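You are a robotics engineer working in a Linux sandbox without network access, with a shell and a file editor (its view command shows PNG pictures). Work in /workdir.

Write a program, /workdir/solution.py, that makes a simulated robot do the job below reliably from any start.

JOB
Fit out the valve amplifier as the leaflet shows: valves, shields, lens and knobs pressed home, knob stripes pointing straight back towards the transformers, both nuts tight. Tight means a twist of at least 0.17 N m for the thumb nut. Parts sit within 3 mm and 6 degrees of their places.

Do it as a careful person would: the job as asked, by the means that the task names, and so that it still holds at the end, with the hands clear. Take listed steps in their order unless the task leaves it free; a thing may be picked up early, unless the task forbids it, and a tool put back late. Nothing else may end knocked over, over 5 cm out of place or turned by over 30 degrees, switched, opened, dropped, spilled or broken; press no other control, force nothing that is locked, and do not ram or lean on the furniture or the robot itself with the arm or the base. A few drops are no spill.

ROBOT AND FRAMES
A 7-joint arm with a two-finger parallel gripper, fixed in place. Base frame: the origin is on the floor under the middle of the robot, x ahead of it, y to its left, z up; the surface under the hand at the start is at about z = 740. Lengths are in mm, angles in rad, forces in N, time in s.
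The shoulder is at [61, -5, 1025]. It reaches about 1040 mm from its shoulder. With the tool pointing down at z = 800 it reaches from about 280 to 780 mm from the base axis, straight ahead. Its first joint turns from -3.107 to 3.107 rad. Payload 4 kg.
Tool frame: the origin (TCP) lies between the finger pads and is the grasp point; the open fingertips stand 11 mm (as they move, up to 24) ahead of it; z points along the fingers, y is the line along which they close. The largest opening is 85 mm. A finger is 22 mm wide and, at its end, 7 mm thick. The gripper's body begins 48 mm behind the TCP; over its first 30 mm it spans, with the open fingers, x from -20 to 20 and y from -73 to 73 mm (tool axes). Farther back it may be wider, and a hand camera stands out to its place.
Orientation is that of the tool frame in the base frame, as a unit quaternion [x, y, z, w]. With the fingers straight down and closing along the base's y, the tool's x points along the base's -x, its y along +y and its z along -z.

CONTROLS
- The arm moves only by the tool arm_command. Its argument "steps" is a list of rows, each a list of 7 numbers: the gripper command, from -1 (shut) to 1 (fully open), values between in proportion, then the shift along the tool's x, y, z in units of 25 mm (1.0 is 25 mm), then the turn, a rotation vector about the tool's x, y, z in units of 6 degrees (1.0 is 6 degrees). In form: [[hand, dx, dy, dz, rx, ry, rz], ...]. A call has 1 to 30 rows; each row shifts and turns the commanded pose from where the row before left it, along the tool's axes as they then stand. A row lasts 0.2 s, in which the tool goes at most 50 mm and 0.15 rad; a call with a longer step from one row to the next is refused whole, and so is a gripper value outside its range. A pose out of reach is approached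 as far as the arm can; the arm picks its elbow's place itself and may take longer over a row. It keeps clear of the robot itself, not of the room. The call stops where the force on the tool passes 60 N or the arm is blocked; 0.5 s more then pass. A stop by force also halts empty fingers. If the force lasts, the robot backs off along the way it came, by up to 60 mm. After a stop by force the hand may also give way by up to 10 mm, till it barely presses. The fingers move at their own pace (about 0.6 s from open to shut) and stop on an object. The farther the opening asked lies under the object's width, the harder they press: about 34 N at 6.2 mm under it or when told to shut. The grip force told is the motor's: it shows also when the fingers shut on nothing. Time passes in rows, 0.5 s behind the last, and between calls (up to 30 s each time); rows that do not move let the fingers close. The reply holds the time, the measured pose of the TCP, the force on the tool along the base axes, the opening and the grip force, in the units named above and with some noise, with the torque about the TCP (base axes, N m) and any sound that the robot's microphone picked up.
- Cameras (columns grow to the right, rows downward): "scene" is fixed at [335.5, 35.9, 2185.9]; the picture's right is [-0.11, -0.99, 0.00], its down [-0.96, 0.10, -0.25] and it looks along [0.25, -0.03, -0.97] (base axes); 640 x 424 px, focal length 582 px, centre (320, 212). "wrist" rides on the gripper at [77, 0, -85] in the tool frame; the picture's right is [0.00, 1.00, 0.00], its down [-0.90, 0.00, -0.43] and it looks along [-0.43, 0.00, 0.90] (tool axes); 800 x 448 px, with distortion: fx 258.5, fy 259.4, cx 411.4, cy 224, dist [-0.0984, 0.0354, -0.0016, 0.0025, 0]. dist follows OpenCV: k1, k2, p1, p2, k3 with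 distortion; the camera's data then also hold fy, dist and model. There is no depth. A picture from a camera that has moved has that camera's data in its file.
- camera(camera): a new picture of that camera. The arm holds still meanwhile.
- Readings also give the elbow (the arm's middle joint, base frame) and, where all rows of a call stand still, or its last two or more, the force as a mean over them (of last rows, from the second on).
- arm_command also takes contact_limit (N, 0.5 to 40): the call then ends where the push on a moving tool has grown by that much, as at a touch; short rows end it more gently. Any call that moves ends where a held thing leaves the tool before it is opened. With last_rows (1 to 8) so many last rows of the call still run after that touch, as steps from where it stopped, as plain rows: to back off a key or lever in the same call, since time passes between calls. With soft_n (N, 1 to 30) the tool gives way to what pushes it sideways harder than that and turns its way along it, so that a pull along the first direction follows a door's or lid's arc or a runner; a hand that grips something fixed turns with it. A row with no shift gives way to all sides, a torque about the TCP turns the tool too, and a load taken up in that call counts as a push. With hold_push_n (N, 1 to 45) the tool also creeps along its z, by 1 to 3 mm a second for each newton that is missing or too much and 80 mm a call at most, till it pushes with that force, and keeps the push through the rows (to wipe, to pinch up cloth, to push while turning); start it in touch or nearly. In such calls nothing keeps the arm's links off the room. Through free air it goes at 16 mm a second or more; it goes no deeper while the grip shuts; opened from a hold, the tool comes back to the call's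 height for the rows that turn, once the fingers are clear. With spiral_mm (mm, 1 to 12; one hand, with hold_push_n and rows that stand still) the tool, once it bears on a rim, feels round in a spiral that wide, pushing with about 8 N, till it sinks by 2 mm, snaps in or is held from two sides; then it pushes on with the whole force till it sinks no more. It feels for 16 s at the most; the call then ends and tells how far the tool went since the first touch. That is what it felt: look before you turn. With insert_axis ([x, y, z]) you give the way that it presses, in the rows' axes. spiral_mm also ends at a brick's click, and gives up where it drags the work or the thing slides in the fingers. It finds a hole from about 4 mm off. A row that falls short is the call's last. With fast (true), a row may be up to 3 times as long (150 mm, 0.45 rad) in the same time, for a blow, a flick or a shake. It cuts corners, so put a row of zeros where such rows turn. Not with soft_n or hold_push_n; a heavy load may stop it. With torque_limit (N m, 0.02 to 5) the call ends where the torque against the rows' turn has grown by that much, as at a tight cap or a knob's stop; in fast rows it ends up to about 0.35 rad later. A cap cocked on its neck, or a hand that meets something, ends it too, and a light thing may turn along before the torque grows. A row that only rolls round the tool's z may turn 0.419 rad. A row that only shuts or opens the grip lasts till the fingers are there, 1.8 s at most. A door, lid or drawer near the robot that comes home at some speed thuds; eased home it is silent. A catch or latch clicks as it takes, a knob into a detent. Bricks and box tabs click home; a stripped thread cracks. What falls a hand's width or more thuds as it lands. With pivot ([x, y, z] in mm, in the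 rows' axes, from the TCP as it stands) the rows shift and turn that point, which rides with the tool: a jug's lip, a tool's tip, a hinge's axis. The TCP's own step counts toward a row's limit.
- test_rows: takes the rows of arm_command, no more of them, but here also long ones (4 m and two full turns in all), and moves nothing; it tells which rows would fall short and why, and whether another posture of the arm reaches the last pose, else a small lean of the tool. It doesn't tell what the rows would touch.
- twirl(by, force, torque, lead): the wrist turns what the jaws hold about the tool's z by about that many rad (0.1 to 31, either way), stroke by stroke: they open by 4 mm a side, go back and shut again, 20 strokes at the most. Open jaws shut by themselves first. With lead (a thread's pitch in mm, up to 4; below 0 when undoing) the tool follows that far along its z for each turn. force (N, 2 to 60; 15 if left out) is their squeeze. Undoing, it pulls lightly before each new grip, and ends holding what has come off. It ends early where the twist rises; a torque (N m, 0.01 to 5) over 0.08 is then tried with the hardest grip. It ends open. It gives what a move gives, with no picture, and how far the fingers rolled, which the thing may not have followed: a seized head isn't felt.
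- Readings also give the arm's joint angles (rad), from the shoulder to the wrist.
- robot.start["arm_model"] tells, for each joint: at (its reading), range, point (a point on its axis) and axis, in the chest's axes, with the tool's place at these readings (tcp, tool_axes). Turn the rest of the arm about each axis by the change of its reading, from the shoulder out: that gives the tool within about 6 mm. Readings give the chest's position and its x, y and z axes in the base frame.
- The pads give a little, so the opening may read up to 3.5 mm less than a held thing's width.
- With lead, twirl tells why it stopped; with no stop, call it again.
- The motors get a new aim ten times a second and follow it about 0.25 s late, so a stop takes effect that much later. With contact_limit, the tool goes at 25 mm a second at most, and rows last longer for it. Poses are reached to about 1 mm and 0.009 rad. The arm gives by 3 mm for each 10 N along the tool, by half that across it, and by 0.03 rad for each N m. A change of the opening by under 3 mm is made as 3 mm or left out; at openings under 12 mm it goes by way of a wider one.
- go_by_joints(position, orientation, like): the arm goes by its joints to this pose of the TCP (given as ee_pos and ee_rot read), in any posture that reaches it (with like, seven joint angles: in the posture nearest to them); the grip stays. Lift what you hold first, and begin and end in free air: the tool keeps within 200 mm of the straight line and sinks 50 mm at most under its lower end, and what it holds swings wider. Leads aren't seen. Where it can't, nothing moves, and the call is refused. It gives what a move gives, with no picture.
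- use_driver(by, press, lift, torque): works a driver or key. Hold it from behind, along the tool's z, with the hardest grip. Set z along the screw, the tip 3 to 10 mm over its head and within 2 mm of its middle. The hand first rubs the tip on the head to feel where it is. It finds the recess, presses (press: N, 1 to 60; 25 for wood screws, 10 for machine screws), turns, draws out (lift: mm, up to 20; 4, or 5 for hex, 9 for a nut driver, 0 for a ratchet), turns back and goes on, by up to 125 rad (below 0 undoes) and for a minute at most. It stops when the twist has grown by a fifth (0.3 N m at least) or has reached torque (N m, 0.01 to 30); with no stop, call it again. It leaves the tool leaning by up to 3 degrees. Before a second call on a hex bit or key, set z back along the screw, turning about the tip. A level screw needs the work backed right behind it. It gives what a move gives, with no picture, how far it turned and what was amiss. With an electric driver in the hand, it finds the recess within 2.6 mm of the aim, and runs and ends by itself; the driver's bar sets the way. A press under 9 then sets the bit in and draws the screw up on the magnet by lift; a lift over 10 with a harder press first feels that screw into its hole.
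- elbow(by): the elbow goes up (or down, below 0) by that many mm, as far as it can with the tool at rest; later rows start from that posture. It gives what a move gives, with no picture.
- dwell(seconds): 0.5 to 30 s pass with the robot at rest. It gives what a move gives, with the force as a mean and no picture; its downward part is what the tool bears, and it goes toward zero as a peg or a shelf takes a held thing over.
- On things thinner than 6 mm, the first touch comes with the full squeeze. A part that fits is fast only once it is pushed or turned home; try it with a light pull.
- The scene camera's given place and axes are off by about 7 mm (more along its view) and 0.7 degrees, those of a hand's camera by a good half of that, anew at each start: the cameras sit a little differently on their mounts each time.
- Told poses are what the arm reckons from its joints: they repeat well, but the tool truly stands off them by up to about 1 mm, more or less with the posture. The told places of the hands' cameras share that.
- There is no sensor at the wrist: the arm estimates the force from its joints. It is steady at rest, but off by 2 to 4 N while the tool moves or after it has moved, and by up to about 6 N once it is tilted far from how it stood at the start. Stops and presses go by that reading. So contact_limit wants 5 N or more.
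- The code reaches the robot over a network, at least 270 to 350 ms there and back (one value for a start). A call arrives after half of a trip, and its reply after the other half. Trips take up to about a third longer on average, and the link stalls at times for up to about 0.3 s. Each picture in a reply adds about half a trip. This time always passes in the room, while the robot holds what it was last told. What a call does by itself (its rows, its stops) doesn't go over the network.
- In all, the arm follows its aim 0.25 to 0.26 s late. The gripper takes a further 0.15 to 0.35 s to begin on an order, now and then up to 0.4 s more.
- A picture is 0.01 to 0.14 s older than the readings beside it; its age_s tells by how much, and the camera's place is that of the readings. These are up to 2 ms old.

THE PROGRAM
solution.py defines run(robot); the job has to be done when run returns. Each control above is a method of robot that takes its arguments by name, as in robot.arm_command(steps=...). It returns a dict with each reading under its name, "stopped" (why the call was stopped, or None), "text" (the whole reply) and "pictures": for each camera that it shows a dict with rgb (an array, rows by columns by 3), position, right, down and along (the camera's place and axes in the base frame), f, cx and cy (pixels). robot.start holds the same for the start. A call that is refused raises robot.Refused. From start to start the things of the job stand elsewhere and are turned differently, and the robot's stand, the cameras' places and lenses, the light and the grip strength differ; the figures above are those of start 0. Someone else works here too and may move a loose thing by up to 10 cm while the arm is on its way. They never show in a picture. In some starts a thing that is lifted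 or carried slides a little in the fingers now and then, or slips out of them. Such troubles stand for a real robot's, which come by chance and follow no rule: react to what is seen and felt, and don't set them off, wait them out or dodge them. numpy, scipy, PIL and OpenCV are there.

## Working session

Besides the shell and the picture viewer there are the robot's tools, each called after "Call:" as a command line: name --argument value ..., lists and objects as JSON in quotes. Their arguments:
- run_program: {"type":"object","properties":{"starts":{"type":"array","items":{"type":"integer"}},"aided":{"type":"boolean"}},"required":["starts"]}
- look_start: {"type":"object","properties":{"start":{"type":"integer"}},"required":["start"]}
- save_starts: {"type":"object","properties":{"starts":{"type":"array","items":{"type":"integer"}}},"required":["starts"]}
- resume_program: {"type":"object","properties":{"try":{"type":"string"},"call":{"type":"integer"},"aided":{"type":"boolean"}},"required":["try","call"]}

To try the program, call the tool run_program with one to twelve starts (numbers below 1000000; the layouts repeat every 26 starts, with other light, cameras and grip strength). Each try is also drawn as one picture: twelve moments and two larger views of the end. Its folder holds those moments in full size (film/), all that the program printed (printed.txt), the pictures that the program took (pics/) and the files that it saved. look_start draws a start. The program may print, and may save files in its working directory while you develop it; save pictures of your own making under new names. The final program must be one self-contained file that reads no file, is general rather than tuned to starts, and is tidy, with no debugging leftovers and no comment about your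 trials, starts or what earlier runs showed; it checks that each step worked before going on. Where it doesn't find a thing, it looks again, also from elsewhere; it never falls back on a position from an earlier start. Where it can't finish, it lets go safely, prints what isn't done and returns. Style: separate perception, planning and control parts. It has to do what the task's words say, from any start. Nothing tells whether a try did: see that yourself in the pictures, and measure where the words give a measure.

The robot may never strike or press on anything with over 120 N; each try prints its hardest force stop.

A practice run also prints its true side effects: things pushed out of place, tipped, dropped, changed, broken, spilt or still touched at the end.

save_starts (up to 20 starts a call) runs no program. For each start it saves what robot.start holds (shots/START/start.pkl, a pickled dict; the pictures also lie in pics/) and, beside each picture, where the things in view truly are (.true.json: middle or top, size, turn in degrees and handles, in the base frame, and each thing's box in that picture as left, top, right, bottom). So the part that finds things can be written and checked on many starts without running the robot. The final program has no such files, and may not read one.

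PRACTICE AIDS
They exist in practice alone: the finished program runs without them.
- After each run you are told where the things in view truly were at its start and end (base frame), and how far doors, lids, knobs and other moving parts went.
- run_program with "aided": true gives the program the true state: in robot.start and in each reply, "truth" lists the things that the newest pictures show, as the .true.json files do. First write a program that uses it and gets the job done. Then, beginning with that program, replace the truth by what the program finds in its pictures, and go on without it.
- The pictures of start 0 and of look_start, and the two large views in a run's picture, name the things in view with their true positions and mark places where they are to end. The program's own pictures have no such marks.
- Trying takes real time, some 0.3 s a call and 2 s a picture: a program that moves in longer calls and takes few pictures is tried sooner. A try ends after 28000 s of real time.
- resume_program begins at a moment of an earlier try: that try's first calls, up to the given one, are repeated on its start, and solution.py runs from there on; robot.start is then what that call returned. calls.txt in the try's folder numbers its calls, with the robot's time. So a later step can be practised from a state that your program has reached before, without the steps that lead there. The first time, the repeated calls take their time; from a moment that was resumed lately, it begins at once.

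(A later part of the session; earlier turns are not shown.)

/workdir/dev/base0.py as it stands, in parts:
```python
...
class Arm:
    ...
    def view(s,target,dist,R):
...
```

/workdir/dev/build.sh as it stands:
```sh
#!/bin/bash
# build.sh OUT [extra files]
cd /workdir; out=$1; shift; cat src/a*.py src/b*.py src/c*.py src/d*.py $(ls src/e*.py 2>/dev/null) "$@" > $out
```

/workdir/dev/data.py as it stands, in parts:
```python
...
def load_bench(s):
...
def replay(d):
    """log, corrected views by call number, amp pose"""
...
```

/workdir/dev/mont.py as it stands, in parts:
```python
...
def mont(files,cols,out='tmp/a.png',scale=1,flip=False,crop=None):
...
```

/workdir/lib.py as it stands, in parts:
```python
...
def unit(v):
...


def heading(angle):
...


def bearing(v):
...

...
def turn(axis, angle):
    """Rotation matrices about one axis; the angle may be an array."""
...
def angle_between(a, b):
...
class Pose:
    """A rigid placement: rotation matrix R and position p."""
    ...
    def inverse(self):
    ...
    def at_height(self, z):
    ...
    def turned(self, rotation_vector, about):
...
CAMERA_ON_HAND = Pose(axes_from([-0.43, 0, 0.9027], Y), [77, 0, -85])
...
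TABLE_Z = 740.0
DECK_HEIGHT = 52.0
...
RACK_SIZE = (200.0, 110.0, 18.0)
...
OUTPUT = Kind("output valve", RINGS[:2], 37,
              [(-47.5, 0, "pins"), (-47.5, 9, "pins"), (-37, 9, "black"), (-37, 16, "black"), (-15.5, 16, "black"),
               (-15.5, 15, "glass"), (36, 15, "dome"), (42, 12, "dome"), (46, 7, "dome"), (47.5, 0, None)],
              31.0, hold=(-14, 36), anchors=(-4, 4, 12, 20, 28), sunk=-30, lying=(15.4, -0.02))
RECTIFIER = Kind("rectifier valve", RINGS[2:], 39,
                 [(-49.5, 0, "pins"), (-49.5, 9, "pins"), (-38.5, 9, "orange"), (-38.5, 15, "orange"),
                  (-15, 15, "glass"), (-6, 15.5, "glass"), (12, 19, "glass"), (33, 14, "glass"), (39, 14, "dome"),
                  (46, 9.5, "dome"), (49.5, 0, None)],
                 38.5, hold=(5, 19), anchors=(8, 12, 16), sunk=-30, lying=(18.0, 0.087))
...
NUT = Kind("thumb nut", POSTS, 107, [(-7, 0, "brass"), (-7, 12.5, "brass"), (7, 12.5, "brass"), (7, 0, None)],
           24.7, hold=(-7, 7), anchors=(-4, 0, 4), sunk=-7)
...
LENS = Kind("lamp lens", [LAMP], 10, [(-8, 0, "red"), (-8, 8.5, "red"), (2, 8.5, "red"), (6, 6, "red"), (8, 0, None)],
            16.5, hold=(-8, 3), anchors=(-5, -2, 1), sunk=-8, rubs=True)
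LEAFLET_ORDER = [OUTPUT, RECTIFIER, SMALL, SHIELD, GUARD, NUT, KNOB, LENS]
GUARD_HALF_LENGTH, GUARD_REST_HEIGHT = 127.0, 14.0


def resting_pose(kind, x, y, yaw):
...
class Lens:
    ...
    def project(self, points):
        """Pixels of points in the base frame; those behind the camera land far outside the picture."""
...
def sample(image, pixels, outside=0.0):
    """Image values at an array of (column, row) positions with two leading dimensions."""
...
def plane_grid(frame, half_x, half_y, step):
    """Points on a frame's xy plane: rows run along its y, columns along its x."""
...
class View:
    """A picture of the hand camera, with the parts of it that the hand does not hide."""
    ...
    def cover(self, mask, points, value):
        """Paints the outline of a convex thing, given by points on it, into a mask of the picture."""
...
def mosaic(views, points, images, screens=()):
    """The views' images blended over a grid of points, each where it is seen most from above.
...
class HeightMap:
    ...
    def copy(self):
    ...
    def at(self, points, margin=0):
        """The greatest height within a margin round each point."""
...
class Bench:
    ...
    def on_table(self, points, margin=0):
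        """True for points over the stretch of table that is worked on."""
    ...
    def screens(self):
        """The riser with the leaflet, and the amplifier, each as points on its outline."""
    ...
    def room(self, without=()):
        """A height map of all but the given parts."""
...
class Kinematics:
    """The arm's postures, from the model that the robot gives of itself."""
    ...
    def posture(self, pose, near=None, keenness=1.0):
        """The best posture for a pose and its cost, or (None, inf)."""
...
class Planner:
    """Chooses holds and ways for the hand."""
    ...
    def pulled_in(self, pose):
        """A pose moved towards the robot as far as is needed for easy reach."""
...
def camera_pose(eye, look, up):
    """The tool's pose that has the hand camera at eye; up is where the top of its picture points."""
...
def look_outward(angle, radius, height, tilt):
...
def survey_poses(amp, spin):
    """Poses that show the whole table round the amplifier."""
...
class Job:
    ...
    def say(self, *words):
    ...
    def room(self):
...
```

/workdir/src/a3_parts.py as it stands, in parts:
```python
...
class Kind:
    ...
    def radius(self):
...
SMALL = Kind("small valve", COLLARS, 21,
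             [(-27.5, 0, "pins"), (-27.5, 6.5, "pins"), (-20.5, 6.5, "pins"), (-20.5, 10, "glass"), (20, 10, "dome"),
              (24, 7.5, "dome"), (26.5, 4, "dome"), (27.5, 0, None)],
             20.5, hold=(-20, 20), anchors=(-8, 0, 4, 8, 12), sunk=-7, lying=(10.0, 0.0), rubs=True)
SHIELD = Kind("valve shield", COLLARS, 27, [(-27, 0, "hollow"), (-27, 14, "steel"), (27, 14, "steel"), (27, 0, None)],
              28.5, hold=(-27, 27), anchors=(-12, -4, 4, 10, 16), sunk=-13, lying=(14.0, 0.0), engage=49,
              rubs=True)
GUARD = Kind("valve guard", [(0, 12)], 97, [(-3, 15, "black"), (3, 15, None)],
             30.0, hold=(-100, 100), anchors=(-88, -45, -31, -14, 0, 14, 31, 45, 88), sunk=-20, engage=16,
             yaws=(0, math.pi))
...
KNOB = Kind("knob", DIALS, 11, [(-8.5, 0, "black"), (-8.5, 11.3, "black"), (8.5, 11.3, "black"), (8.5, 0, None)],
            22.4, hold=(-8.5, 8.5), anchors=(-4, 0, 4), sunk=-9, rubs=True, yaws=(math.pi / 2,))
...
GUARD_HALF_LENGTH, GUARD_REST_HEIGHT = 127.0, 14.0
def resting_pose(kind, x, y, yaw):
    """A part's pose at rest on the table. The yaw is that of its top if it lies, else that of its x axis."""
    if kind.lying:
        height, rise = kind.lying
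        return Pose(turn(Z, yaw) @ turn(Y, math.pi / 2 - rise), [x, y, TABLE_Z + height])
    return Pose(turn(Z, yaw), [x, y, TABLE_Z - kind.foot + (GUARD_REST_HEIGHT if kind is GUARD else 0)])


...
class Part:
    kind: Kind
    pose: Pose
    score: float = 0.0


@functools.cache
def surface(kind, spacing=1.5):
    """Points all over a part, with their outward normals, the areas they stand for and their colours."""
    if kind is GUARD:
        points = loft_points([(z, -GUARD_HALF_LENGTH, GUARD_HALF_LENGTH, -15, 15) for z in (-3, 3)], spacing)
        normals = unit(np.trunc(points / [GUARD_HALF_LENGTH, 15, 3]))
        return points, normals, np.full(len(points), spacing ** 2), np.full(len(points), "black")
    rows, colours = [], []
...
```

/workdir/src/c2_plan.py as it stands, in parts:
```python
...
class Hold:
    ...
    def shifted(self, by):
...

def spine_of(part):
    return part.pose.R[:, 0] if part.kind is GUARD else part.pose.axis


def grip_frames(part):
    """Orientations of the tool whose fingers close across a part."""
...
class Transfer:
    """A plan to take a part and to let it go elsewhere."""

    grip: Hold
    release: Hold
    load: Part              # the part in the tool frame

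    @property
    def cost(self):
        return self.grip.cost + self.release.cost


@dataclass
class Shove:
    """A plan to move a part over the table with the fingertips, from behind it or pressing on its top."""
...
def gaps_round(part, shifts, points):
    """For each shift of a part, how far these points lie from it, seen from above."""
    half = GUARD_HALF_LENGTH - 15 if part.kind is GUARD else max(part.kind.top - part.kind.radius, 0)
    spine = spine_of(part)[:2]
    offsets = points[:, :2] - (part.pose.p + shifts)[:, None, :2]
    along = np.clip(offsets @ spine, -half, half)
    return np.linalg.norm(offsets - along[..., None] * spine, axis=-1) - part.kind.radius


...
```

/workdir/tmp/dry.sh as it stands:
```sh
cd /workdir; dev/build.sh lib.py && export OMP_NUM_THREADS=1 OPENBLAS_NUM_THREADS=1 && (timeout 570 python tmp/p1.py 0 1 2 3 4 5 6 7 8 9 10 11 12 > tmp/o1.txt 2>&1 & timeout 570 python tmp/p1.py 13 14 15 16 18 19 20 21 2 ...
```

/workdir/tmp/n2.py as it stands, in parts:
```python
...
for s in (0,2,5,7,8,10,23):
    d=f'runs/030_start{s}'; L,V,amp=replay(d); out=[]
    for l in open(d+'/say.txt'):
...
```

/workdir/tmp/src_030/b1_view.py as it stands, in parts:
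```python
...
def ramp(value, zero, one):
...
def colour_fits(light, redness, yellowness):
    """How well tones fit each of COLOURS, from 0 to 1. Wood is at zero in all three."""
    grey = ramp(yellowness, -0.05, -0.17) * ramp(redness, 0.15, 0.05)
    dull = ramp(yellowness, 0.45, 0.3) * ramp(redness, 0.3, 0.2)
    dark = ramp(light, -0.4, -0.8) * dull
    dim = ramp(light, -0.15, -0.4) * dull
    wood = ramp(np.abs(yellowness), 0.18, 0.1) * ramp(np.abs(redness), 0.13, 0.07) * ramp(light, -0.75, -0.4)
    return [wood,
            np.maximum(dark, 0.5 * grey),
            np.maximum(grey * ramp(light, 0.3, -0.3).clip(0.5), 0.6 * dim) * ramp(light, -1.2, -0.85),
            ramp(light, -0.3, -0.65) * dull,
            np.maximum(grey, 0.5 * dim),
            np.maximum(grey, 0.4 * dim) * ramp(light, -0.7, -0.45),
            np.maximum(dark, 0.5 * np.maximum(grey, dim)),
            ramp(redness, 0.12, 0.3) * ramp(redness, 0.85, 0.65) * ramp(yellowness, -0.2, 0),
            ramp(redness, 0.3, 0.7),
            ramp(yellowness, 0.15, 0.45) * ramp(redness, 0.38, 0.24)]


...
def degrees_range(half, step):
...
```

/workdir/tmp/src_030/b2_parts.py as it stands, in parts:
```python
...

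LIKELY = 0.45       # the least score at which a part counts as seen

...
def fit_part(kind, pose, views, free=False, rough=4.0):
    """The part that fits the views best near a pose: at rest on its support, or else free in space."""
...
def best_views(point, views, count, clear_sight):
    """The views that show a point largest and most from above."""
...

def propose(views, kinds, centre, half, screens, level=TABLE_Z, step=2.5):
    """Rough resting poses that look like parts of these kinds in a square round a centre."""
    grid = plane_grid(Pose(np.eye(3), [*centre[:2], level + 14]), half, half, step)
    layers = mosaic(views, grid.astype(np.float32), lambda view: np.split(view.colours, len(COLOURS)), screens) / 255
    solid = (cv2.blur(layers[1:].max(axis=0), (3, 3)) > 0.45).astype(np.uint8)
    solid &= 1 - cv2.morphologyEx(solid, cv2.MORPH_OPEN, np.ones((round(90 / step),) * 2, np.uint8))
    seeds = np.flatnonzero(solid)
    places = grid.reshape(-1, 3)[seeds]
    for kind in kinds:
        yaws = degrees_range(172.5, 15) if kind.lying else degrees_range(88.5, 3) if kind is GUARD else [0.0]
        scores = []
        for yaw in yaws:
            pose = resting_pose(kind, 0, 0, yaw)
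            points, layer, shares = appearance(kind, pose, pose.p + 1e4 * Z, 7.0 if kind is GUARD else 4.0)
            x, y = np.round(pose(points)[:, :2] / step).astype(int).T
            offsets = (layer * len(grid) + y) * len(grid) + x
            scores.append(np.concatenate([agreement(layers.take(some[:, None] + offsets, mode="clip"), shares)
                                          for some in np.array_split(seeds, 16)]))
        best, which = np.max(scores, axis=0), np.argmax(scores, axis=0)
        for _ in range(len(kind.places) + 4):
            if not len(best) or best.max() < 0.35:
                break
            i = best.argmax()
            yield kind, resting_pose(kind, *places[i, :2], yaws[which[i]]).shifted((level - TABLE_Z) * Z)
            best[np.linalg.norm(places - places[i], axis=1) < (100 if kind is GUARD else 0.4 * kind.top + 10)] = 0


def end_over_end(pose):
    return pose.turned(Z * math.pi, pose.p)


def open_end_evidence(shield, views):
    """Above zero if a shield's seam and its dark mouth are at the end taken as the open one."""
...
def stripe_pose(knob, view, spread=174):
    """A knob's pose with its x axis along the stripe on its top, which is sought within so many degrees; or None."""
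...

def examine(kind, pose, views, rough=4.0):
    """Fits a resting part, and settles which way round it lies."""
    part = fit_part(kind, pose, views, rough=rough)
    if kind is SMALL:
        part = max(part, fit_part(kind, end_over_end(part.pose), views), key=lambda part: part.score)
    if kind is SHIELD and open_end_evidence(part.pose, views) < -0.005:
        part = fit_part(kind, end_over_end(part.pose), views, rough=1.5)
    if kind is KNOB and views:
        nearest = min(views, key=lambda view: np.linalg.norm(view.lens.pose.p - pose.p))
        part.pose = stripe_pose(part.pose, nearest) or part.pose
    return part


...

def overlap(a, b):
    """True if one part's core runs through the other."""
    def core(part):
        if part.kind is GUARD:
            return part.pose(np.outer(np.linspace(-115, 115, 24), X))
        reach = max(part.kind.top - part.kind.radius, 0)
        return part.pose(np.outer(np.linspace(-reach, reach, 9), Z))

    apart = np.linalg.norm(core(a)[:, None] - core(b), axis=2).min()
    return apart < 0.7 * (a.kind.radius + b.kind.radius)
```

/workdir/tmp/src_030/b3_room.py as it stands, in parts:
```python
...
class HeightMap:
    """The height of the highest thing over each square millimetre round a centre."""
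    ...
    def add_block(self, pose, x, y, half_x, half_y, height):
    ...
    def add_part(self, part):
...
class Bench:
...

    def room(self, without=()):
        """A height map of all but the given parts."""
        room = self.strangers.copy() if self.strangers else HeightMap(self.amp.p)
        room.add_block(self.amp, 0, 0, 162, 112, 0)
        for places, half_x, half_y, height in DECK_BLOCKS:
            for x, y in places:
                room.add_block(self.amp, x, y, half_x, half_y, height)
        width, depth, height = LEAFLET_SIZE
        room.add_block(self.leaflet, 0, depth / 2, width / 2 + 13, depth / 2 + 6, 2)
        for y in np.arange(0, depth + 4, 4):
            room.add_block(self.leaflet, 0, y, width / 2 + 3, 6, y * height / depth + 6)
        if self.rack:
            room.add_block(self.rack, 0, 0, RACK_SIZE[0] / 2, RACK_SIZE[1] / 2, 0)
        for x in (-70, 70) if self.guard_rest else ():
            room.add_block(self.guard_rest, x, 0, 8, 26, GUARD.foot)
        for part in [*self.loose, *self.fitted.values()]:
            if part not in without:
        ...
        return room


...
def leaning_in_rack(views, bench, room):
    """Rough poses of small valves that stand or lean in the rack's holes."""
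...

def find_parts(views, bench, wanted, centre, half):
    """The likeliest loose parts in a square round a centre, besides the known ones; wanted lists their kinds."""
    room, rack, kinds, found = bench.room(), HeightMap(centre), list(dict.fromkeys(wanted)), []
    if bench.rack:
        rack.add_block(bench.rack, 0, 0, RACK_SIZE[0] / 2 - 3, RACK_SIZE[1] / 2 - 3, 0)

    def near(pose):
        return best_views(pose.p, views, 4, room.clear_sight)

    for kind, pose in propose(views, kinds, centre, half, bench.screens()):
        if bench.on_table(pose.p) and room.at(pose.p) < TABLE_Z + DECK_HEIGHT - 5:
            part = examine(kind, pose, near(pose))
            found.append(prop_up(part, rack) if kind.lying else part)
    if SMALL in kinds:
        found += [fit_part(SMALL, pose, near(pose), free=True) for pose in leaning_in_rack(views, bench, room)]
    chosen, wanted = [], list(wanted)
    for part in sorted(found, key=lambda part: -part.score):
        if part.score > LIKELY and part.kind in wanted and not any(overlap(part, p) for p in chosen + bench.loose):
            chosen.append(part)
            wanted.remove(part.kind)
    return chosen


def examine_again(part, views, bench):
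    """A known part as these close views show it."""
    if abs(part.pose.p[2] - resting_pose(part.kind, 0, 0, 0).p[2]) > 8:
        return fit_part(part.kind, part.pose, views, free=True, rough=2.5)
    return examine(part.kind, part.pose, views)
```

```bash
cd /workdir && cat > tmp/c1.py <<'EOF'
import sys; sys.path.insert(0,'.')
from dev.data import *
ims=[]
for s in (1,23):
    d=f'runs/030_start{s}'; L,V,amp=replay(d); b,st=load_bench(s); kin=Kinematics(st); pl=Planner(kin)
    pic=V[V.calls[5]].picture
    def fake(tool):
        c=tool@CAMERA_ON_HAND
        return View(dict(pic,position=c.p,right=c.R[:,0],down=c.R[:,1],along=c.R[:,2]),85,np.ones(6)*1e-6)
    def wide(amp,spin):
        out=[]
        for a in (-66,-33,0,33,66):
            o=heading(bearing(amp.p)+math.radians(a)+spin); out.append(camera_pose(o*400+1080*Z,-Z+0.1*o,np.cross(Z,o)*np.sign(a+1)))
        out+=[look_outward(bearing(amp.p)+math.radians(a)+spin,650,1080,0.1) for a in (66,-66)]
        return out
    for poses in (survey_poses(amp,0),survey_poses(amp,0)+wide(amp,0)):
        poses=[pl.pulled_in(p) for p in poses]; print([round(kin.posture(p)[1],1) for p in poses])
        g=plane_grid(Pose(np.eye(3),[600,0,754]),600,1000,5.0); cnt=np.zeros(g.shape[:2])
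        for p in poses:
            v=fake(p); ray=unit(v.lens.pose.p-g); clear=v.clear.copy()
            for sc in b.screens(): v.cover(clear,sc,0)
            cnt+=(sample(clear,v.lens.project(g))>.99)&(ray[...,2]>.64)
        im=cv2.applyColorMap((cnt*50).clip(0,255).astype(np.uint8),cv2.COLORMAP_TURBO)
        im[(b.room().at(g)>745)]//=3; im[~b.on_table(g)]//=2
        im[np.abs(np.linalg.norm(g[...,:2]-[61,0],axis=-1)-980)<3]=255
        ims.append(np.ascontiguousarray(im.transpose(1,0,2)[::-1,::-1]))
mont(ims,2,scale=1.3)
EOF
python tmp/c1.py
```

```text
[np.float64(2.0), np.float64(2.9), np.float64(2.3), np.float64(0.0), np.float64(0.0), np.float64(0.0), np.float64(0.0), np.float64(0.1), np.float64(0.2), np.float64(0.2), np.float64(0.2), np.float64(0.2)]
[np.float64(2.0), np.float64(2.9), np.float64(2.3), np.float64(0.0), np.float64(0.0), np.float64(0.0), np.float64(0.0), np.float64(0.1), np.float64(0.2), np.float64(0.2), np.float64(0.2), np.float64(0.2), np.float64(0.0), np.float64(0.0), np.float64(0.0), np.float64(0.0), np.float64(0.0), np.float64(0.0), np.float64(0.0)]
[np.float64(2.2), np.float64(2.9), np.float64(2.2), np.float64(0.0), np.float64(0.0), np.float64(0.0), np.float64(0.0), np.float64(0.2), np.float64(0.2), np.float64(0.2), np.float64(0.2), np.float64(0.2)]
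[np.float64(2.2), np.float64(2.9), np.float64(2.2), np.float64(0.0), np.float64(0.0), np.float64(0.0), np.float64(0.0), np.float64(0.2), np.float64(0.2), np.float64(0.2), np.float64(0.2), np.float64(0.2), np.float64(0.0), np.float64(0.0), np.float64(0.0), np.float64(0.0), np.float64(0.0), np.float64(0.0), np.float64(0.0)]
```

View /workdir/tmp/a.png

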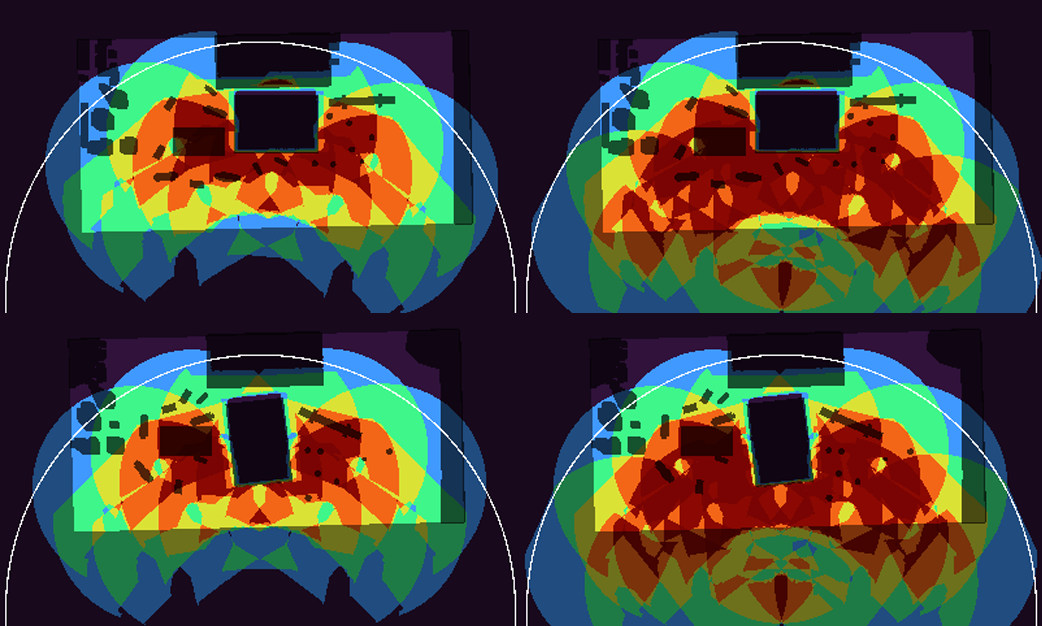

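```bash
cd /workdir && python - <<'EOF'
import re
def sub(f,a,b,n=1):
    s=open(f).read(); assert s.count(a)>=1,(f,a); assert n==0 or s.count(a)==n,(f,a,s.count(a)); open(f,'w').write(s.replace(a,b))
sub('src/a3_parts.py','''TABLE_Z - kind.foot + (GUARD_REST_HEIGHT if kind is GUARD else 0)])''','''TABLE_Z - kind.foot])''')
sub('src/a3_parts.py','''    score: float = 0.0

''','''    score: float = 0.0

    @property
    def spine(self):
        return self.pose.R[:, 0] if self.kind is GUARD else self.pose.axis

    def points(self, spacing):
        return self.pose(surface(self.kind, spacing)[0])

''')
sub('src/c2_plan.py','''def spine_of(part):
    return part.pose.R[:, 0] if part.kind is GUARD else part.pose.axis


''','')
for f in ('src/c2_plan.py','src/c3_planner.py','tmp/p1.py'):
    s=open(f).read(); s=s.replace('spine_of(part)','part.spine'); open(f,'w').write(s)
for f in ('src/b3_room.py','src/c2_plan.py','src/c3_planner.py'):
    s=open(f).read()
    s=re.sub(r'part\.pose\(surface\((?:part\.)?kind, ([\d.]+)\)\[0\]\)',r'part.points(\1)',s)
    s=re.sub(r'load\.pose\(surface\(load\.kind, ([\d.]+)\)\[0\]\)',r'load.points(\1)',s)
    open(f,'w').write(s)
sub('src/b1_view.py','''    wood = ramp(np.abs(yellowness), 0.18''','''    glare = ramp(light, 0.15, 0.35) * ramp(redness, -0.05, -0.13) * ramp(yellowness, -0.22, -0.08)
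    wood = ramp(np.abs(yellowness), 0.18''')
sub('src/b1_view.py','''            ramp(yellowness, 0.15, 0.45) * ramp(redness, 0.38, 0.24)]''','''            np.maximum(ramp(yellowness, 0.15, 0.45) * ramp(redness, 0.38, 0.24), glare)]''')
sub('src/b2_parts.py','''LIKELY = 0.45       # the least score at which a part counts as seen''','''LIKELY, SURE = 0.45, 0.7        # the least scores at which a part counts as seen: on bare table, and elsewhere''')
sub('src/b2_parts.py','screens, level=TABLE_Z, step=2.5)','screens, step=2.5)')
sub('src/b2_parts.py','[*centre[:2], level + 14]','[*centre[:2], TABLE_Z + 14]')
sub('src/b2_parts.py','''yaws[which[i]]).shifted((level - TABLE_Z) * Z)''','''yaws[which[i]])''')
s=open('src/b2_parts.py').read()
a=s.index('def examine(kind'); b=s.index('def overlap(')
s=s[:a]+'''def come_to_rest(part, supports):
    """A part's pose once it has sunk down where it is: flat on the table, or borne by what is under it."""
    kind = part.kind
    pose = resting_pose(kind, *part.pose.p[:2], bearing(part.spine if kind.lying else part.pose.R[:, 0]))

    def depths(pose):
        points = Part(kind, pose).points(2.0)
        return supports.at(points) - points[:, 2]

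    if np.count_nonzero(depths(pose) > 3) < 10:
        return pose
    across = unit(np.cross(Z, part.spine if kind.long else part.pose.R[:, 0]))
    tipped = [pose.turned(across * angle, pose.p) for angle in degrees_range(28 * kind.long, 0.5)]
    return min((pose.shifted(depths(pose).max() * Z) for pose in tipped), key=lambda pose: pose.p[2])


def examine(kind, pose, views, supports):
    """Fits a resting part, and settles which way round it lies and what bears it."""
    part = fit_part(kind, pose, views)
    for _ in range(2 if supports else 0):
        pose = come_to_rest(part, supports)
        if abs(pose.p[2] - part.pose.p[2]) > 1 or angle_between(pose.axis, part.pose.axis) > 0.03:
            part = fit_part(kind, pose, views)
    if kind is SMALL:
        part = max(part, fit_part(kind, end_over_end(part.pose), views), key=lambda part: part.score)
    if kind is SHIELD and open_end_evidence(part.pose, views) < -0.005:
        part = fit_part(kind, end_over_end(part.pose), views, rough=1.5)
    if kind is KNOB and views:
        nearest = min(views, key=lambda view: np.linalg.norm(view.lens.pose.p - pose.p))
        part.pose = stripe_pose(part.pose, nearest) or part.pose
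    return part


'''+s[b:]
s=s.replace('''    return pose.turned(Z * math.pi, pose.p)
''','''    return pose @ Pose(turn(Y, math.pi), np.zeros(3))
''')
s=s.replace('''        if part.kind is GUARD:
            return part.pose(np.outer(np.linspace(-115, 115, 24), X))
        reach = max(part.kind.top - part.kind.radius, 0)
        return part.pose(np.outer(np.linspace(-reach, reach, 9), Z))
''','''        return part.pose.p + np.outer(np.linspace(-1, 1, 24) * part.kind.core, part.spine)
''')
open('src/b2_parts.py','w').write(s)
sub('src/a3_parts.py','''    @property
    def long(self):''','''    @property
    def core(self):
        """Half the length of the line that the part surrounds by about its radius."""
        return max((GUARD_HALF_LENGTH if self is GUARD else self.top) - self.radius, 0)

    @property
    def long(self):''')
sub('src/c2_plan.py','''    half = GUARD_HALF_LENGTH - 15 if part.kind is GUARD else max(part.kind.top - part.kind.radius, 0)
''','')
sub('src/c2_plan.py','-half, half)','-part.kind.core, part.kind.core)')
s=open('src/b3_room.py').read()
a=s.index('def find_parts(')
s=s[:a]+'''def find_parts(views, bench, wanted, centre, half):
    """The likeliest loose parts in a square round a centre, besides the known ones; wanted lists their kinds."""
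    room, supports, kinds, found = bench.room(), bench.supports(), list(dict.fromkeys(wanted)), []

    def near(pose):
        return best_views(pose.p, views, 4, room.clear_sight)

    def believable(part):
        bare = bench.on_table(part.pose.p) and not (bench.strangers and bench.strangers.at(part.pose.p) > TABLE_Z)
        return part.score > (LIKELY if bare else SURE)

    for kind, pose in propose(views, kinds, centre, half, bench.screens()):
        if not bench.on_table(pose.p, -120 if bench.strangers else 0) or room.at(pose.p) > TABLE_Z + DECK_HEIGHT - 5:
            continue
        if kind is GUARD and not bench.guard_rest:
            found.append(examine(kind, pose.shifted(GUARD_REST_HEIGHT * Z), near(pose), None))
        else:
            found.append(examine(kind, pose, near(pose), supports))
    if SMALL in kinds:
        found += [fit_part(SMALL, pose, near(pose), free=True) for pose in leaning_in_rack(views, bench, room)]
    chosen, wanted = [], list(wanted)
    for part in sorted(filter(believable, found), key=lambda part: -part.score):
        if part.kind in wanted and not any(overlap(part, other) for other in chosen + bench.loose):
            chosen.append(part)
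            wanted.remove(part.kind)
    return chosen


def examine_again(part, views, bench):
    """A known part as these close views show it."""
    if part.kind.lying and abs(part.spine[2]) > 0.6:
        return fit_part(part.kind, part.pose, views, free=True, rough=2.5)
    return examine(part.kind, part.pose, views, bench.supports(part))
'''
s=s.replace('''    def room(self, without=()):
''','''    def add_furniture(self, room, inset):
        """Adds the rack and the guard's rests to a height map, each less an inset all round."""
        if self.rack:
            room.add_block(self.rack, 0, 0, RACK_SIZE[0] / 2 - inset, RACK_SIZE[1] / 2 - inset, 0)
        for x in (-70, 70) if self.guard_rest else ():
            room.add_block(self.guard_rest, x, 0, 8 - inset, 26 - inset, GUARD.foot)

    def supports(self, without=None):
        """A height map of the low, flat things that a part may come to lie on."""
        supports = HeightMap(self.amp.p)
        self.add_furniture(supports, 3)
        for part in self.loose:
            if not part.kind.long and part is not without:
                supports.add_part(part)
        return supports

    def room(self, without=()):
''').replace('''        if self.rack:
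            room.add_block(self.rack, 0, 0, RACK_SIZE[0] / 2, RACK_SIZE[1] / 2, 0)
        for x in (-70, 70) if self.guard_rest else ():
            room.add_block(self.guard_rest, x, 0, 8, 26, GUARD.foot)
        for part in [*self.loose''','''        self.add_furniture(room, 0)
        for part in [*self.loose''')
open('src/b3_room.py','w').write(s)
EOF
grep -n "surface(" src/*.py | cut -c1-170; grep -n "end_over_end" src/*.py; cat tmp/d1.py; ls tmp/u*.py; cat tmp/u2.py
```

```text
src/a3_parts.py:94:        return self.pose(surface(self.kind, spacing)[0])
src/a3_parts.py:98:def surface(kind, spacing=1.5):
src/b2_parts.py:12:    points, normals, areas, colours = surface(kind, spacing)
src/c3_planner.py:131:        body, pads = surface(kind, 2.0)[0], load.pose.inverse()(pad_corners(kind.width))
src/c3_planner.py:159:            moved, points = Part(part.kind, pose), pose(surface(part.kind, 4.0)[0])
src/b2_parts.py:140:def end_over_end(pose):
src/b2_parts.py:200:        part = max(part, fit_part(kind, end_over_end(part.pose), views), key=lambda part: part.score)
src/b2_parts.py:202:        part = fit_part(kind, end_over_end(part.pose), views, rough=1.5)
import sys,glob,re; sys.path.insert(0,'.')
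from dev.data import *
import collections
res=collections.defaultdict(list)
for d in sorted(glob.glob('runs/031_start*')):
    L=load(d); R={n:(name,a,r) for n,name,a,r in L}
    for l in open(d+'/say.txt'):
        m=re.match(r'(\d+) drop ([a-z ]+) \[(.*)\] (\d+) (\d+) (\w+)',l)
        if not m: continue
        n=int(m[1]); p=np.array(m[3].split(),float); name={'knob':'amplifier knob'}.get(m[2],m[2])
        get=lambda rng:[t for c in rng if c in R and isinstance(R[c][2],dict) and R[c][0]=='camera' for t in R[c][2].get('truth',[]) if t['name']==name]
        before={tuple(t['centre']) for t in get(range(0,n))}
        new=[t for t in get(range(n,n+12)) if tuple(t['centre']) not in before]
        same=[t for t in get(range(n,n+12)) if np.linalg.norm(t['centre']-p)<4]
        t=(new or same or [None])[0]
        res[m[2]].append((int(m[4]),f"{m[4]}:"+('?'+d[-2:] if t is None else f"{np.linalg.norm((t['centre']-p)[:2]):.0f}"+(f"(z{t['centre'][2]:.0f} t{t['tilt']} s{d[14:]} n{n})" if abs(t['centre'][2]-p[2])>1.5 or (t['tilt']>10 and not NAMES[name].lying) else ''))))
for k,v in res.items(): print(k,len(v),' '.join(x for _,x in sorted(v)))
tmp/u1.py
tmp/u2.py
tmp/u3.py
import sys,time; sys.path.insert(0,'.')
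from dev.data import *
out={}
for s in map(int,sys.argv[1:]):
    V,amp,parts,T,st=scene(s); t0=time.time()
    b=Bench(amp,find_leaflet(V,amp),find_rack(V,amp.p))
    b.loose=find_parts(V,b,[k for k in LEAFLET_ORDER for _ in k.places],amp.p,640)
    b.strangers=map_strangers(V,b)
    line=f'{s} n={len(b.loose)} {time.time()-t0:.0f}s:'
    for c in b.loose:
        m=[(np.linalg.norm(np.array(t['centre'])-c.pose.p),t) for kk,p,t in parts if kk is c.kind]
        d,t=min(m,key=lambda x:x[0]) if m else (99,None)
        odd=c.kind.lying and abs(c.pose.p[2]-740-c.kind.lying[0])>.01
        if (d>2.5 and not(c.kind is NUT and d>20)) or c.score<.6 or odd: line+=f' {c.kind.name[:5]} {c.score:.2f} d{d:.1f}'+(f' tilt{math.degrees(angle_between(c.pose.axis,Z)):.0f}/{t["tilt"]}' if odd else '')+';'
    print(line)
    save_bench(s,b,st)
```

```bash
cd /workdir && python - <<'EOF'
def sub(f,a,b,n=1):
    s=open(f).read(); assert s.count(a)==n,(f,a,s.count(a)); open(f,'w').write(s.replace(a,b))
sub('src/c3_planner.py','''            moved, points = Part(part.kind, pose), pose(surface(part.kind, 4.0)[0])
''','''            moved = Part(part.kind, pose)
            points = moved.points(4.0)
''')
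EOF
dev/build.sh lib.py; cat > tmp/d2.py <<'EOF'
import sys,glob,re; sys.path.insert(0,'.')
from dev.data import *
for s in map(int,sys.argv[1:]):
    d=f'runs/031_start{s}'; L,V,amp=replay(d); b,st=load_bench(s); b.amp=amp; out=[]
    for l in open(d+'/say.txt'):
        m=re.match(r'(\d+) drop ([a-z ]+) \[(.*)\] (\d+) (\d+) (\w+)',l)
        if not m: continue
        n=int(m[1]); p=np.array(m[3].split(),float); name={'knob':'amplifier knob'}.get(m[2],m[2]); kind=KINDS[m[2]]
        if kind in (KNOB,LENS,NUT): continue
        calls=[c for c in V.calls if n<c<n+14][:3]
        before={tuple(t['centre']) for c in V.calls if c<n for t in (L[c][3].get('truth') or []) if t['name']==name}
        new=[t for c in calls for t in V[c].truth if t['name']==name and tuple(t['centre']) not in before]
        if not new: continue
        t=new[-1]; b.loose=[]
        found=find_parts([V[c] for c in calls],b,[kind]*len(kind.places),p,200)
        c=min(found,key=lambda c:np.linalg.norm(c.pose.p-t['centre']),default=None)
        far=np.abs(t['centre']-p)[:2].max()
        if c is None or np.linalg.norm(c.pose.p-t['centre'])>30: out.append(f'{n} {m[2][-6:]} MISSED far{far:.0f} {t["centre"]}')
        else:
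            e=c.pose.p-t['centre']; tilt=math.degrees(angle_between(c.pose.axis,Z))
            if kind is GUARD or np.linalg.norm(e)>2.5 or abs(tilt-t['tilt'])>4: out.append(f'{n} {m[2][-6:]} {c.score:.2f} {e.round(0)} z{t["centre"][2]:.0f} tilt {tilt:.0f}/{t["tilt"]}')
        for k in list(V): del V[k]
    print(s,' | '.join(out),flush=True)
EOF
export OMP_NUM_THREADS=1; python tmp/d2.py 3 4 6 9 > tmp/o1.txt 2>&1 & python tmp/d2.py 11 12 14; wait; cat tmp/o1.txt
```

```text
11 156 shield 0.66 [-2.  2.  0.] z754 tilt 90/90 | 174  guard 0.72 [0. 1. 0.] z757 tilt 0/0 | 322  valve 0.79 [3. 0. 0.] z755 tilt 91/92 | 340  valve MISSED far142 [242.0, 178.0, 758.0] | 394  guard 0.72 [0. 0. 0.] z757 tilt 0/0
12 193  guard 0.75 [-1.  1.  9.] z743 tilt 4/0 | 411  guard 0.80 [-2. -0.  9.] z743 tilt 4/0
14 147 shield MISSED far216 [701.0, 241.0, 754.0] | 166  guard 0.87 [0. 0. 0.] z743 tilt 0/0
3 156  guard 0.87 [-1. -1.  0.] z757 tilt 0/180 | 318  valve 0.80 [-2. -2.  0.] z755 tilt 91/92 | 376  guard 0.89 [-1. -0.  0.] z743 tilt 0/180
4 151 shield MISSED far199 [277.0, 91.0, 754.0] | 205  guard 0.85 [-0. -0.  1.] z752 tilt 4/4 | 460  guard 0.83 [ 1. -1. -5.] z748 tilt 0/0
6 114 shield MISSED far248 [950.0, 450.0, 754.0] | 131  guard 0.80 [ 1. -1.  0.] z757 tilt 0/0 | 347  guard 0.86 [ 1. -2. 11.] z743 tilt 5/0
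9 174  guard 0.90 [ 0. -1.  0.] z743 tilt 0/0 | 366 shield MISSED far105 [191.0, 4.0, 60.0] | 402  guard 0.86 [-2.  1. 14.] z743 tilt 0/0
```

```bash
cd /workdir && cat > tmp/d3.py <<'EOF'
import sys,glob,re; sys.path.insert(0,'.')
from dev.data import *
ims=[]
for s,n in ((12,193),(9,402),(6,347),(4,460),(9,174),(14,166)):
    d=f'runs/031_start{s}'; L,V,amp=replay(d); b,st=load_bench(s)
    calls=[c for c in V.calls if n<c<n+14][:3]
    g=plane_grid(b.guard_rest.at_height(754),170,110,0.7)
    im=mosaic([V[c] for c in calls[:1]],g.astype(np.float32),lambda v:[v.rgb[...,i].astype(np.float32) for i in (2,1,0)]).transpose(1,2,0).astype(np.uint8).copy()
    for x in (-70,70): cv2.rectangle(im,(int((x-8+170)/.7),int((110-26)/.7)),(int((x+8+170)/.7),int((110+26)/.7)),(0,255,0),1)
    ims.append(im)
    print([ (t['name'],t['centre']) for t in V[calls[0]].truth if 'guard' in t['name'] or 'rest' in t['name']], b.guard_rest.p.round())
mont(ims,3)
EOF
python tmp/d3.py
```

```text
[('valve guard', [263.0, -783.0, 743.0])] [ 287. -809.  757.]
[('valve guard', [706.0, -366.0, 743.0])] [ 733. -377.  757.]
[('valve guard', [621.0, -386.0, 743.0])] [ 664. -414.  757.]
[('valve guard', [787.0, -399.0, 748.0])] [ 784. -392.  757.]
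[('valve guard', [695.0, -361.0, 743.0])] [ 733. -377.  757.]
[('valve guard', [650.0, -311.0, 743.0])] [ 736. -336.  757.]
```

View /workdir/tmp/a.png

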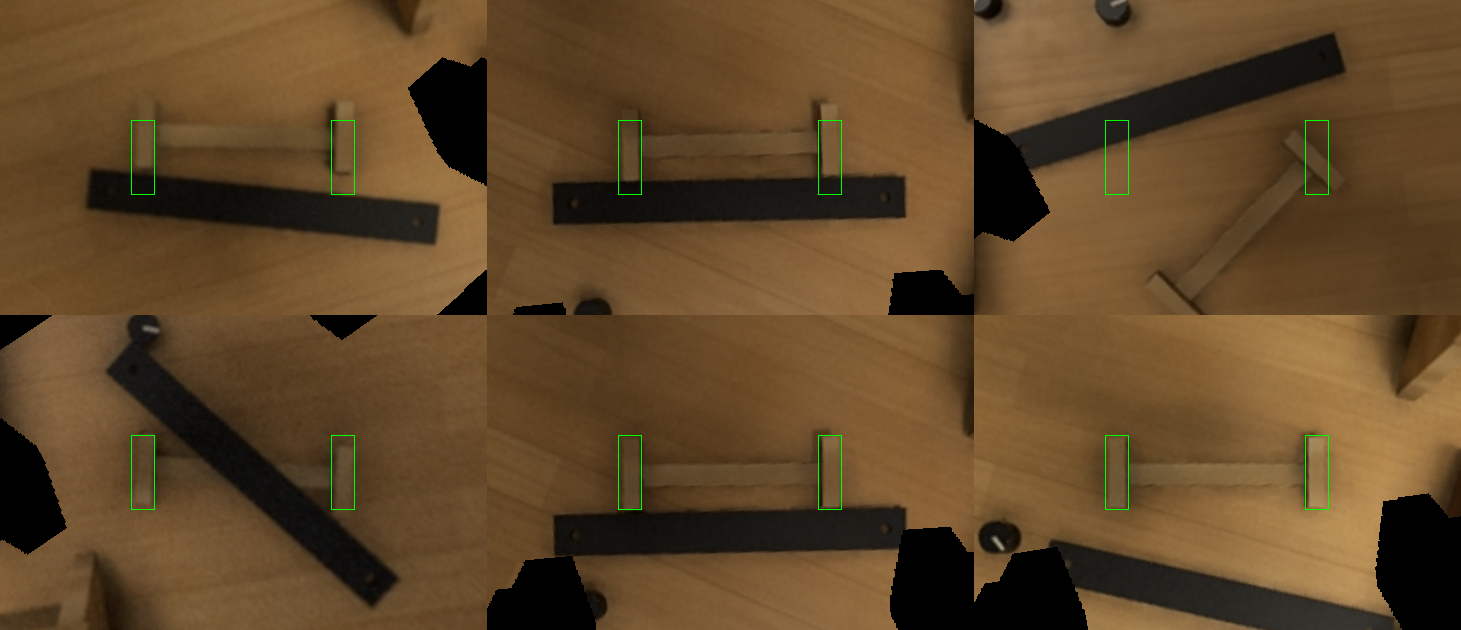

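```bash
cd /workdir && cat > tmp/d4.py <<'EOF'
import sys,glob,re; sys.path.insert(0,'.')
from dev.data import *
for s,n in ((12,193),(12,411),(9,402),(6,347),(6,131),(4,460),(4,205),(9,174),(14,166),(3,156),(3,376),(11,174),(11,394)):
    d=f'runs/031_start{s}'; L,V,amp=replay(d); b,st=load_bench(s); b.loose=[]
    calls=[c for c in V.calls if n<c<n+14][:3]; views=[V[c] for c in calls]
    t=[t for t in V[calls[0]].truth if 'guard' in t['name']][0]
    c=find_parts(views,b,[GUARD],np.array(t['centre']),200)[0]
    p=resting_pose(GUARD,*c.pose.p[:2],bearing(c.spine))
    f=fit_part(GUARD,p.shifted(7*Z),views,free=True); f=fit_part(GUARD,f.pose,views,free=True)
    hs=[fit_part(GUARD,(p@Pose(turn(Y,a),np.zeros(3))).shifted(h*Z),views).score for h,a in ((0,0),(5,0),(14,0),(9,.07),(9,-.07))]
    print(s,n,t['centre'][2],t['tilt'],'free',(f.pose.p-t['centre']).round(1),'pitch %.1f roll %.1f'%(math.degrees(f.pose.R[2,0]),math.degrees(f.pose.R[2,1])),round(f.score,3),np.round(np.array(hs)*1000))
EOF
python tmp/d4.py
```

```text
12 193 743.0 0 free [ 0.5 -0.3 -2.2] pitch -0.1 roll 6.3 0.904 [887. 841. 684. 752. 777.]
12 411 743.0 0 free [-0.1 -0.8 -1.6] pitch -0.2 roll 4.8 0.93 [920. 875. 721. 795. 804.]
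9 402 743.0 0 free [-0.8 -0.7  4.1] pitch 0.1 roll 3.2 0.911 [914. 904. 864. 885. 887.]
6 347 743.0 0 free [ 0.8 -1.3 -0.2] pitch -0.1 roll 1.3 0.93 [930. 911. 828. 862. 881.]
6 131 757.0 0 free [ 1.4 -1.2 -1.3] pitch -0.2 roll -4.5 0.804 [625. 712. 798. 738. 749.]
4 460 748.0 0 free [ 0.6 -0.5 -1.5] pitch -0.5 roll 0.2 0.862 [828. 855. 694. 757. 771.]
4 205 752.0 4 free [ 0.7 -0.7 -1.8] pitch -3.9 roll -1.4 0.865 [774. 818. 766. 857. 743.]
9 174 743.0 0 free [ 0.5 -0.2  1.2] pitch -0.9 roll -0.7 0.896 [897. 892. 871. 881. 886.]
14 166 743.0 0 free [ 0.2 -0.5  1.4] pitch 1.3 roll -3.1 0.866 [865. 855. 801. 825. 829.]
3 156 757.0 180 free [-0.7 -0.5 -1.3] pitch -1.5 roll 2.8 0.868 [750. 806. 874. 836. 827.]
3 376 743.0 180 free [-1.5 -0.5  1.1] pitch -0.1 roll 1.9 0.888 [889. 878. 846. 858. 869.]
11 174 757.0 0 free [ 2.2 -0.5 -6. ] pitch -0.6 roll -1.4 0.775 [683. 766. 723. 731. 729.]
11 394 757.0 0 free [ 2.1 -1.4 -5.9] pitch -0.2 roll -1.2 0.759 [677. 759. 725. 725. 728.]
```

```bash
cd /workdir && python - <<'EOF'
def sub(f,a,b,n=1):
    s=open(f).read(); assert s.count(a)==n,(f,a,s.count(a)); open(f,'w').write(s.replace(a,b))
s=open('src/b3_room.py').read()
a=s.index('    def add_furniture'); b=s.index('    def room(self')
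s=s[:a]+'''    def supports(self):
        """A height map of what a part may lie on: the table and the rack, short of its rim."""
        supports = HeightMap(self.amp.p)
        if self.rack:
            supports.add_block(self.rack, 0, 0, RACK_SIZE[0] / 2 - 3, RACK_SIZE[1] / 2 - 3, 0)
        return supports

'''+s[b:]
s=s.replace('''        self.add_furniture(room, 0)
''','''        if self.rack:
            room.add_block(self.rack, 0, 0, RACK_SIZE[0] / 2, RACK_SIZE[1] / 2, 0)
        for block in GUARD_REST_BLOCKS if self.guard_rest else ():
            room.add_block(self.guard_rest.at_height(TABLE_Z), *block)
''')
s=s.replace('''        if not bench.on_table(pose.p, -120 if bench.strangers else 0) or room.at(pose.p) > TABLE_Z + DECK_HEIGHT - 5:
            continue
        if kind is GUARD and not bench.guard_rest:
            found.append(examine(kind, pose.shifted(GUARD_REST_HEIGHT * Z), near(pose), None))
        else:
            found.append(examine(kind, pose, near(pose), supports))
''','''        if bench.on_table(pose.p, -120 if bench.strangers else 0) and room.at(pose.p) < TABLE_Z + DECK_HEIGHT - 5:
            found.append(examine(Part(kind, pose), near(pose), bench))
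''').replace("room, supports, kinds, found = bench.room(), bench.supports(), list","room, kinds, found = bench.room(), list")
s=s[:s.index('\n\ndef examine_again')]
s=s.replace('def find_parts(','''def examine(part, views, bench):
    """A roughly known part as these views show it."""
    if part.kind is GUARD:
        return examine_guard(part.pose, views, bench.guard_rest)
    if part.kind.lying and abs(part.spine[2]) > 0.6:
        return fit_part(part.kind, part.pose, views, free=True, rough=2.5)
    return examine_resting(part.kind, part.pose, views, bench.supports())


def find_parts(''')
open('src/b3_room.py','w').write(s)
sub('src/b2_parts.py','''def examine(kind, pose, views, supports):''','''def examine_guard(pose, views, first_pose):
    """Fits the guard: on its rest if it is where it first lay, else at the likeliest height and slope."""
    def fit(height, slope):
        flat = resting_pose(GUARD, *pose.p[:2], bearing(pose.R[:, 0]))
        return fit_part(GUARD, flat @ Pose(turn(Y, slope), height * Z), views)

    on_rest = fit(GUARD_REST_HEIGHT, 0)
    if not first_pose or np.linalg.norm(on_rest.pose.p - first_pose.p) < 8:
        return on_rest
    return max(on_rest, fit(0, 0), fit(5, 0), fit(9, 0.07), fit(9, -0.07), key=lambda part: part.score)


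def examine_resting(kind, pose, views, supports):''')
sub('src/b2_parts.py','for _ in range(2 if supports else 0):','for _ in range(2):')
sub('src/a3_parts.py','''GUARD_HALF_LENGTH, GUARD_REST_HEIGHT = 127.0, 14.0
''','''GUARD_HALF_LENGTH, GUARD_REST_HEIGHT = 127.0, 14.0
GUARD_REST_BLOCKS = [(-70, 0, 8, 26, 14), (70, 0, 8, 26, 14), (0, 0, 70, 8, 5)]     # place, half sizes and height
''')
sub('src/e_job.py','examine_again(','examine(')
EOF
dev/build.sh lib.py; cat > tmp/d5.py <<'EOF'
import sys,glob,re; sys.path.insert(0,'.')
from dev.data import *
lib.SURE=0.3
for s,n,kind,p in ((11,340,OUTPUT,(242,178,758)),(11,340,RECTIFIER,(242,178,758)),(4,151,SHIELD,(277,91,754)),(6,114,SHIELD,(950,450,754)),(14,147,SHIELD,(701,241,754))):
    d=f'runs/031_start{s}'; L,V,amp=replay(d); b,st=load_bench(s); b.loose=[]; p=np.array(p,float)
    calls=[c for c in V.calls if n<c<n+14][:3]; views=[V[c] for c in calls]
    print(s,n,b.on_table(p),b.strangers.at(p),[(c.pose.p.round(),round(c.score,2)) for c in find_parts(views,b,[kind]*3,p,200)])
EOF
python tmp/d5.py;  python tmp/d2.py 3 4 6 9 > tmp/o1.txt 2>&1 & python tmp/d2.py 11 12 14; wait; cat tmp/o1.txt
```

```text
11 340 False 860.0 [(array([193., 351., 755.]), np.float64(0.4))]
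11 340 False 860.0 []
4 151 False 740.0 []
6 114 True 740.0 [(array([955., 456., 754.]), np.float64(0.61)), (array([1057.,  647.,  754.]), np.float64(0.3))]
14 147 True 740.0 [(array([751., 268., 754.]), np.float64(0.77)), (array([701., 241., 754.]), np.float64(0.75)), (array([779., 331., 754.]), np.float64(0.73))]
11 156 shield 0.66 [-2.  2.  0.] z754 tilt 90/90 | 174  guard 0.72 [0. 1. 0.] z757 tilt 0/0 | 322  valve 0.79 [3. 0. 0.] z755 tilt 91/92 | 340  valve MISSED far142 [242.0, 178.0, 758.0] | 394  guard 0.72 [0. 0. 0.] z757 tilt 0/0
12 193  guard 0.89 [0. 0. 0.] z743 tilt 0/0 | 411  guard 0.92 [-0. -0.  0.] z743 tilt 0/0
14 147 shield MISSED far216 [701.0, 241.0, 754.0] | 166  guard 0.87 [0. 0. 0.] z743 tilt 0/0
3 156  guard 0.87 [-1. -1.  0.] z757 tilt 0/180 | 318  valve 0.80 [-2. -2.  0.] z755 tilt 91/92 | 376  guard 0.89 [-1. -0.  0.] z743 tilt 0/180
4 151 shield MISSED far199 [277.0, 91.0, 754.0] | 205  guard 0.86 [ 0. -1.  0.] z752 tilt 4/4 | 460  guard 0.69 [-0.  1.  9.] z748 tilt 0/0
6 114 shield MISSED far248 [950.0, 450.0, 754.0] | 131  guard 0.80 [ 1. -1.  0.] z757 tilt 0/0 | 347  guard 0.93 [ 1. -1.  0.] z743 tilt 0/0
9 174  guard 0.90 [ 0. -1.  0.] z743 tilt 0/0 | 366 shield MISSED far105 [191.0, 4.0, 60.0] | 402  guard 0.91 [ 0. -1.  0.] z743 tilt 0/0
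```

```bash
cd /workdir && cat > tmp/d6.py <<'EOF'
import sys,glob,re; sys.path.insert(0,'.')
from dev.data import *
ims=[]
for s,n,kind,p in ((11,340,RECTIFIER,(242,178,758)),(4,151,SHIELD,(277,91,754))):
    d=f'runs/031_start{s}'; L,V,amp=replay(d); b,st=load_bench(s); b.loose=[]; p=np.array(p,float)
    calls=[c for c in V.calls if n<c<n+14][:3]; views=[V[c] for c in calls]
    print(b.leaflet.inverse()(p))
    for v in views:
        im=v.rgb[...,::-1].copy(); cv2.circle(im,tuple(int(x) for x in v.lens.project(p)),25,(0,255,0),1); ims.append(im)
mont(ims,3,scale=.55)
for s in range(26):
    if s==17: continue
    b,st=load_bench(s); print(s,b.leaflet.p.round()[:2],round(math.degrees(bearing(b.leaflet.R[:,1]))),b.leaflet.inverse()([0,0,0])[:2].round(),end=' | ')
EOF
python tmp/d6.py
```

```text
[-423.52 -547.26  -92.  ]
[-150.68 -548.27  -96.  ]
0 [875.  -7.] -1 [   9. -875.] | 1 [871. -51.] 1 [ -71. -870.] | 2 [829. -57.] 2 [ -86. -826.] | 3 [830. -48.] 0 [ -46. -830.] | 4 [825. -60.] 0 [ -59. -825.] | 5 [ 777. -257.] -3 [-222. -788.] | 6 [776. -65.] -2 [ -44. -777.] | 7 [779.  -9.] 2 [ -37. -779.] | 8 [ 880. -103.] -1 [ -93. -881.] | 9 [827. -26.] 0 [ -28. -827.] | 10 [ 871. -175.] -1 [-161. -874.] | 11 [ 778. -260.] -2 [-239. -784.] | 12 [ 581. -581.] -45 [  -2. -822.] | 13 [775. -14.] 1 [ -24. -775.] | 14 [832.  -8.] 0 [ -12. -832.] | 15 [ 824. -157.] 0 [-153. -824.] | 16 [ 782. -357.] 0 [-359. -781.] | 18 [ 782. -147.] -1 [-129. -785.] | 19 [871.  24.] 1 [   6. -872.] | 20 [777. -12.] 0 [ -13. -777.] | 21 [880. -12.] 0 [ -16. -880.] | 22 [825. -59.] 0 [ -58. -826.] | 23 [925. -18.] 1 [ -42. -924.] | 24 [ 776. -260.] -1 [-252. -778.] | 25 [821. -73.] 0 [ -67. -821.] | 
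```

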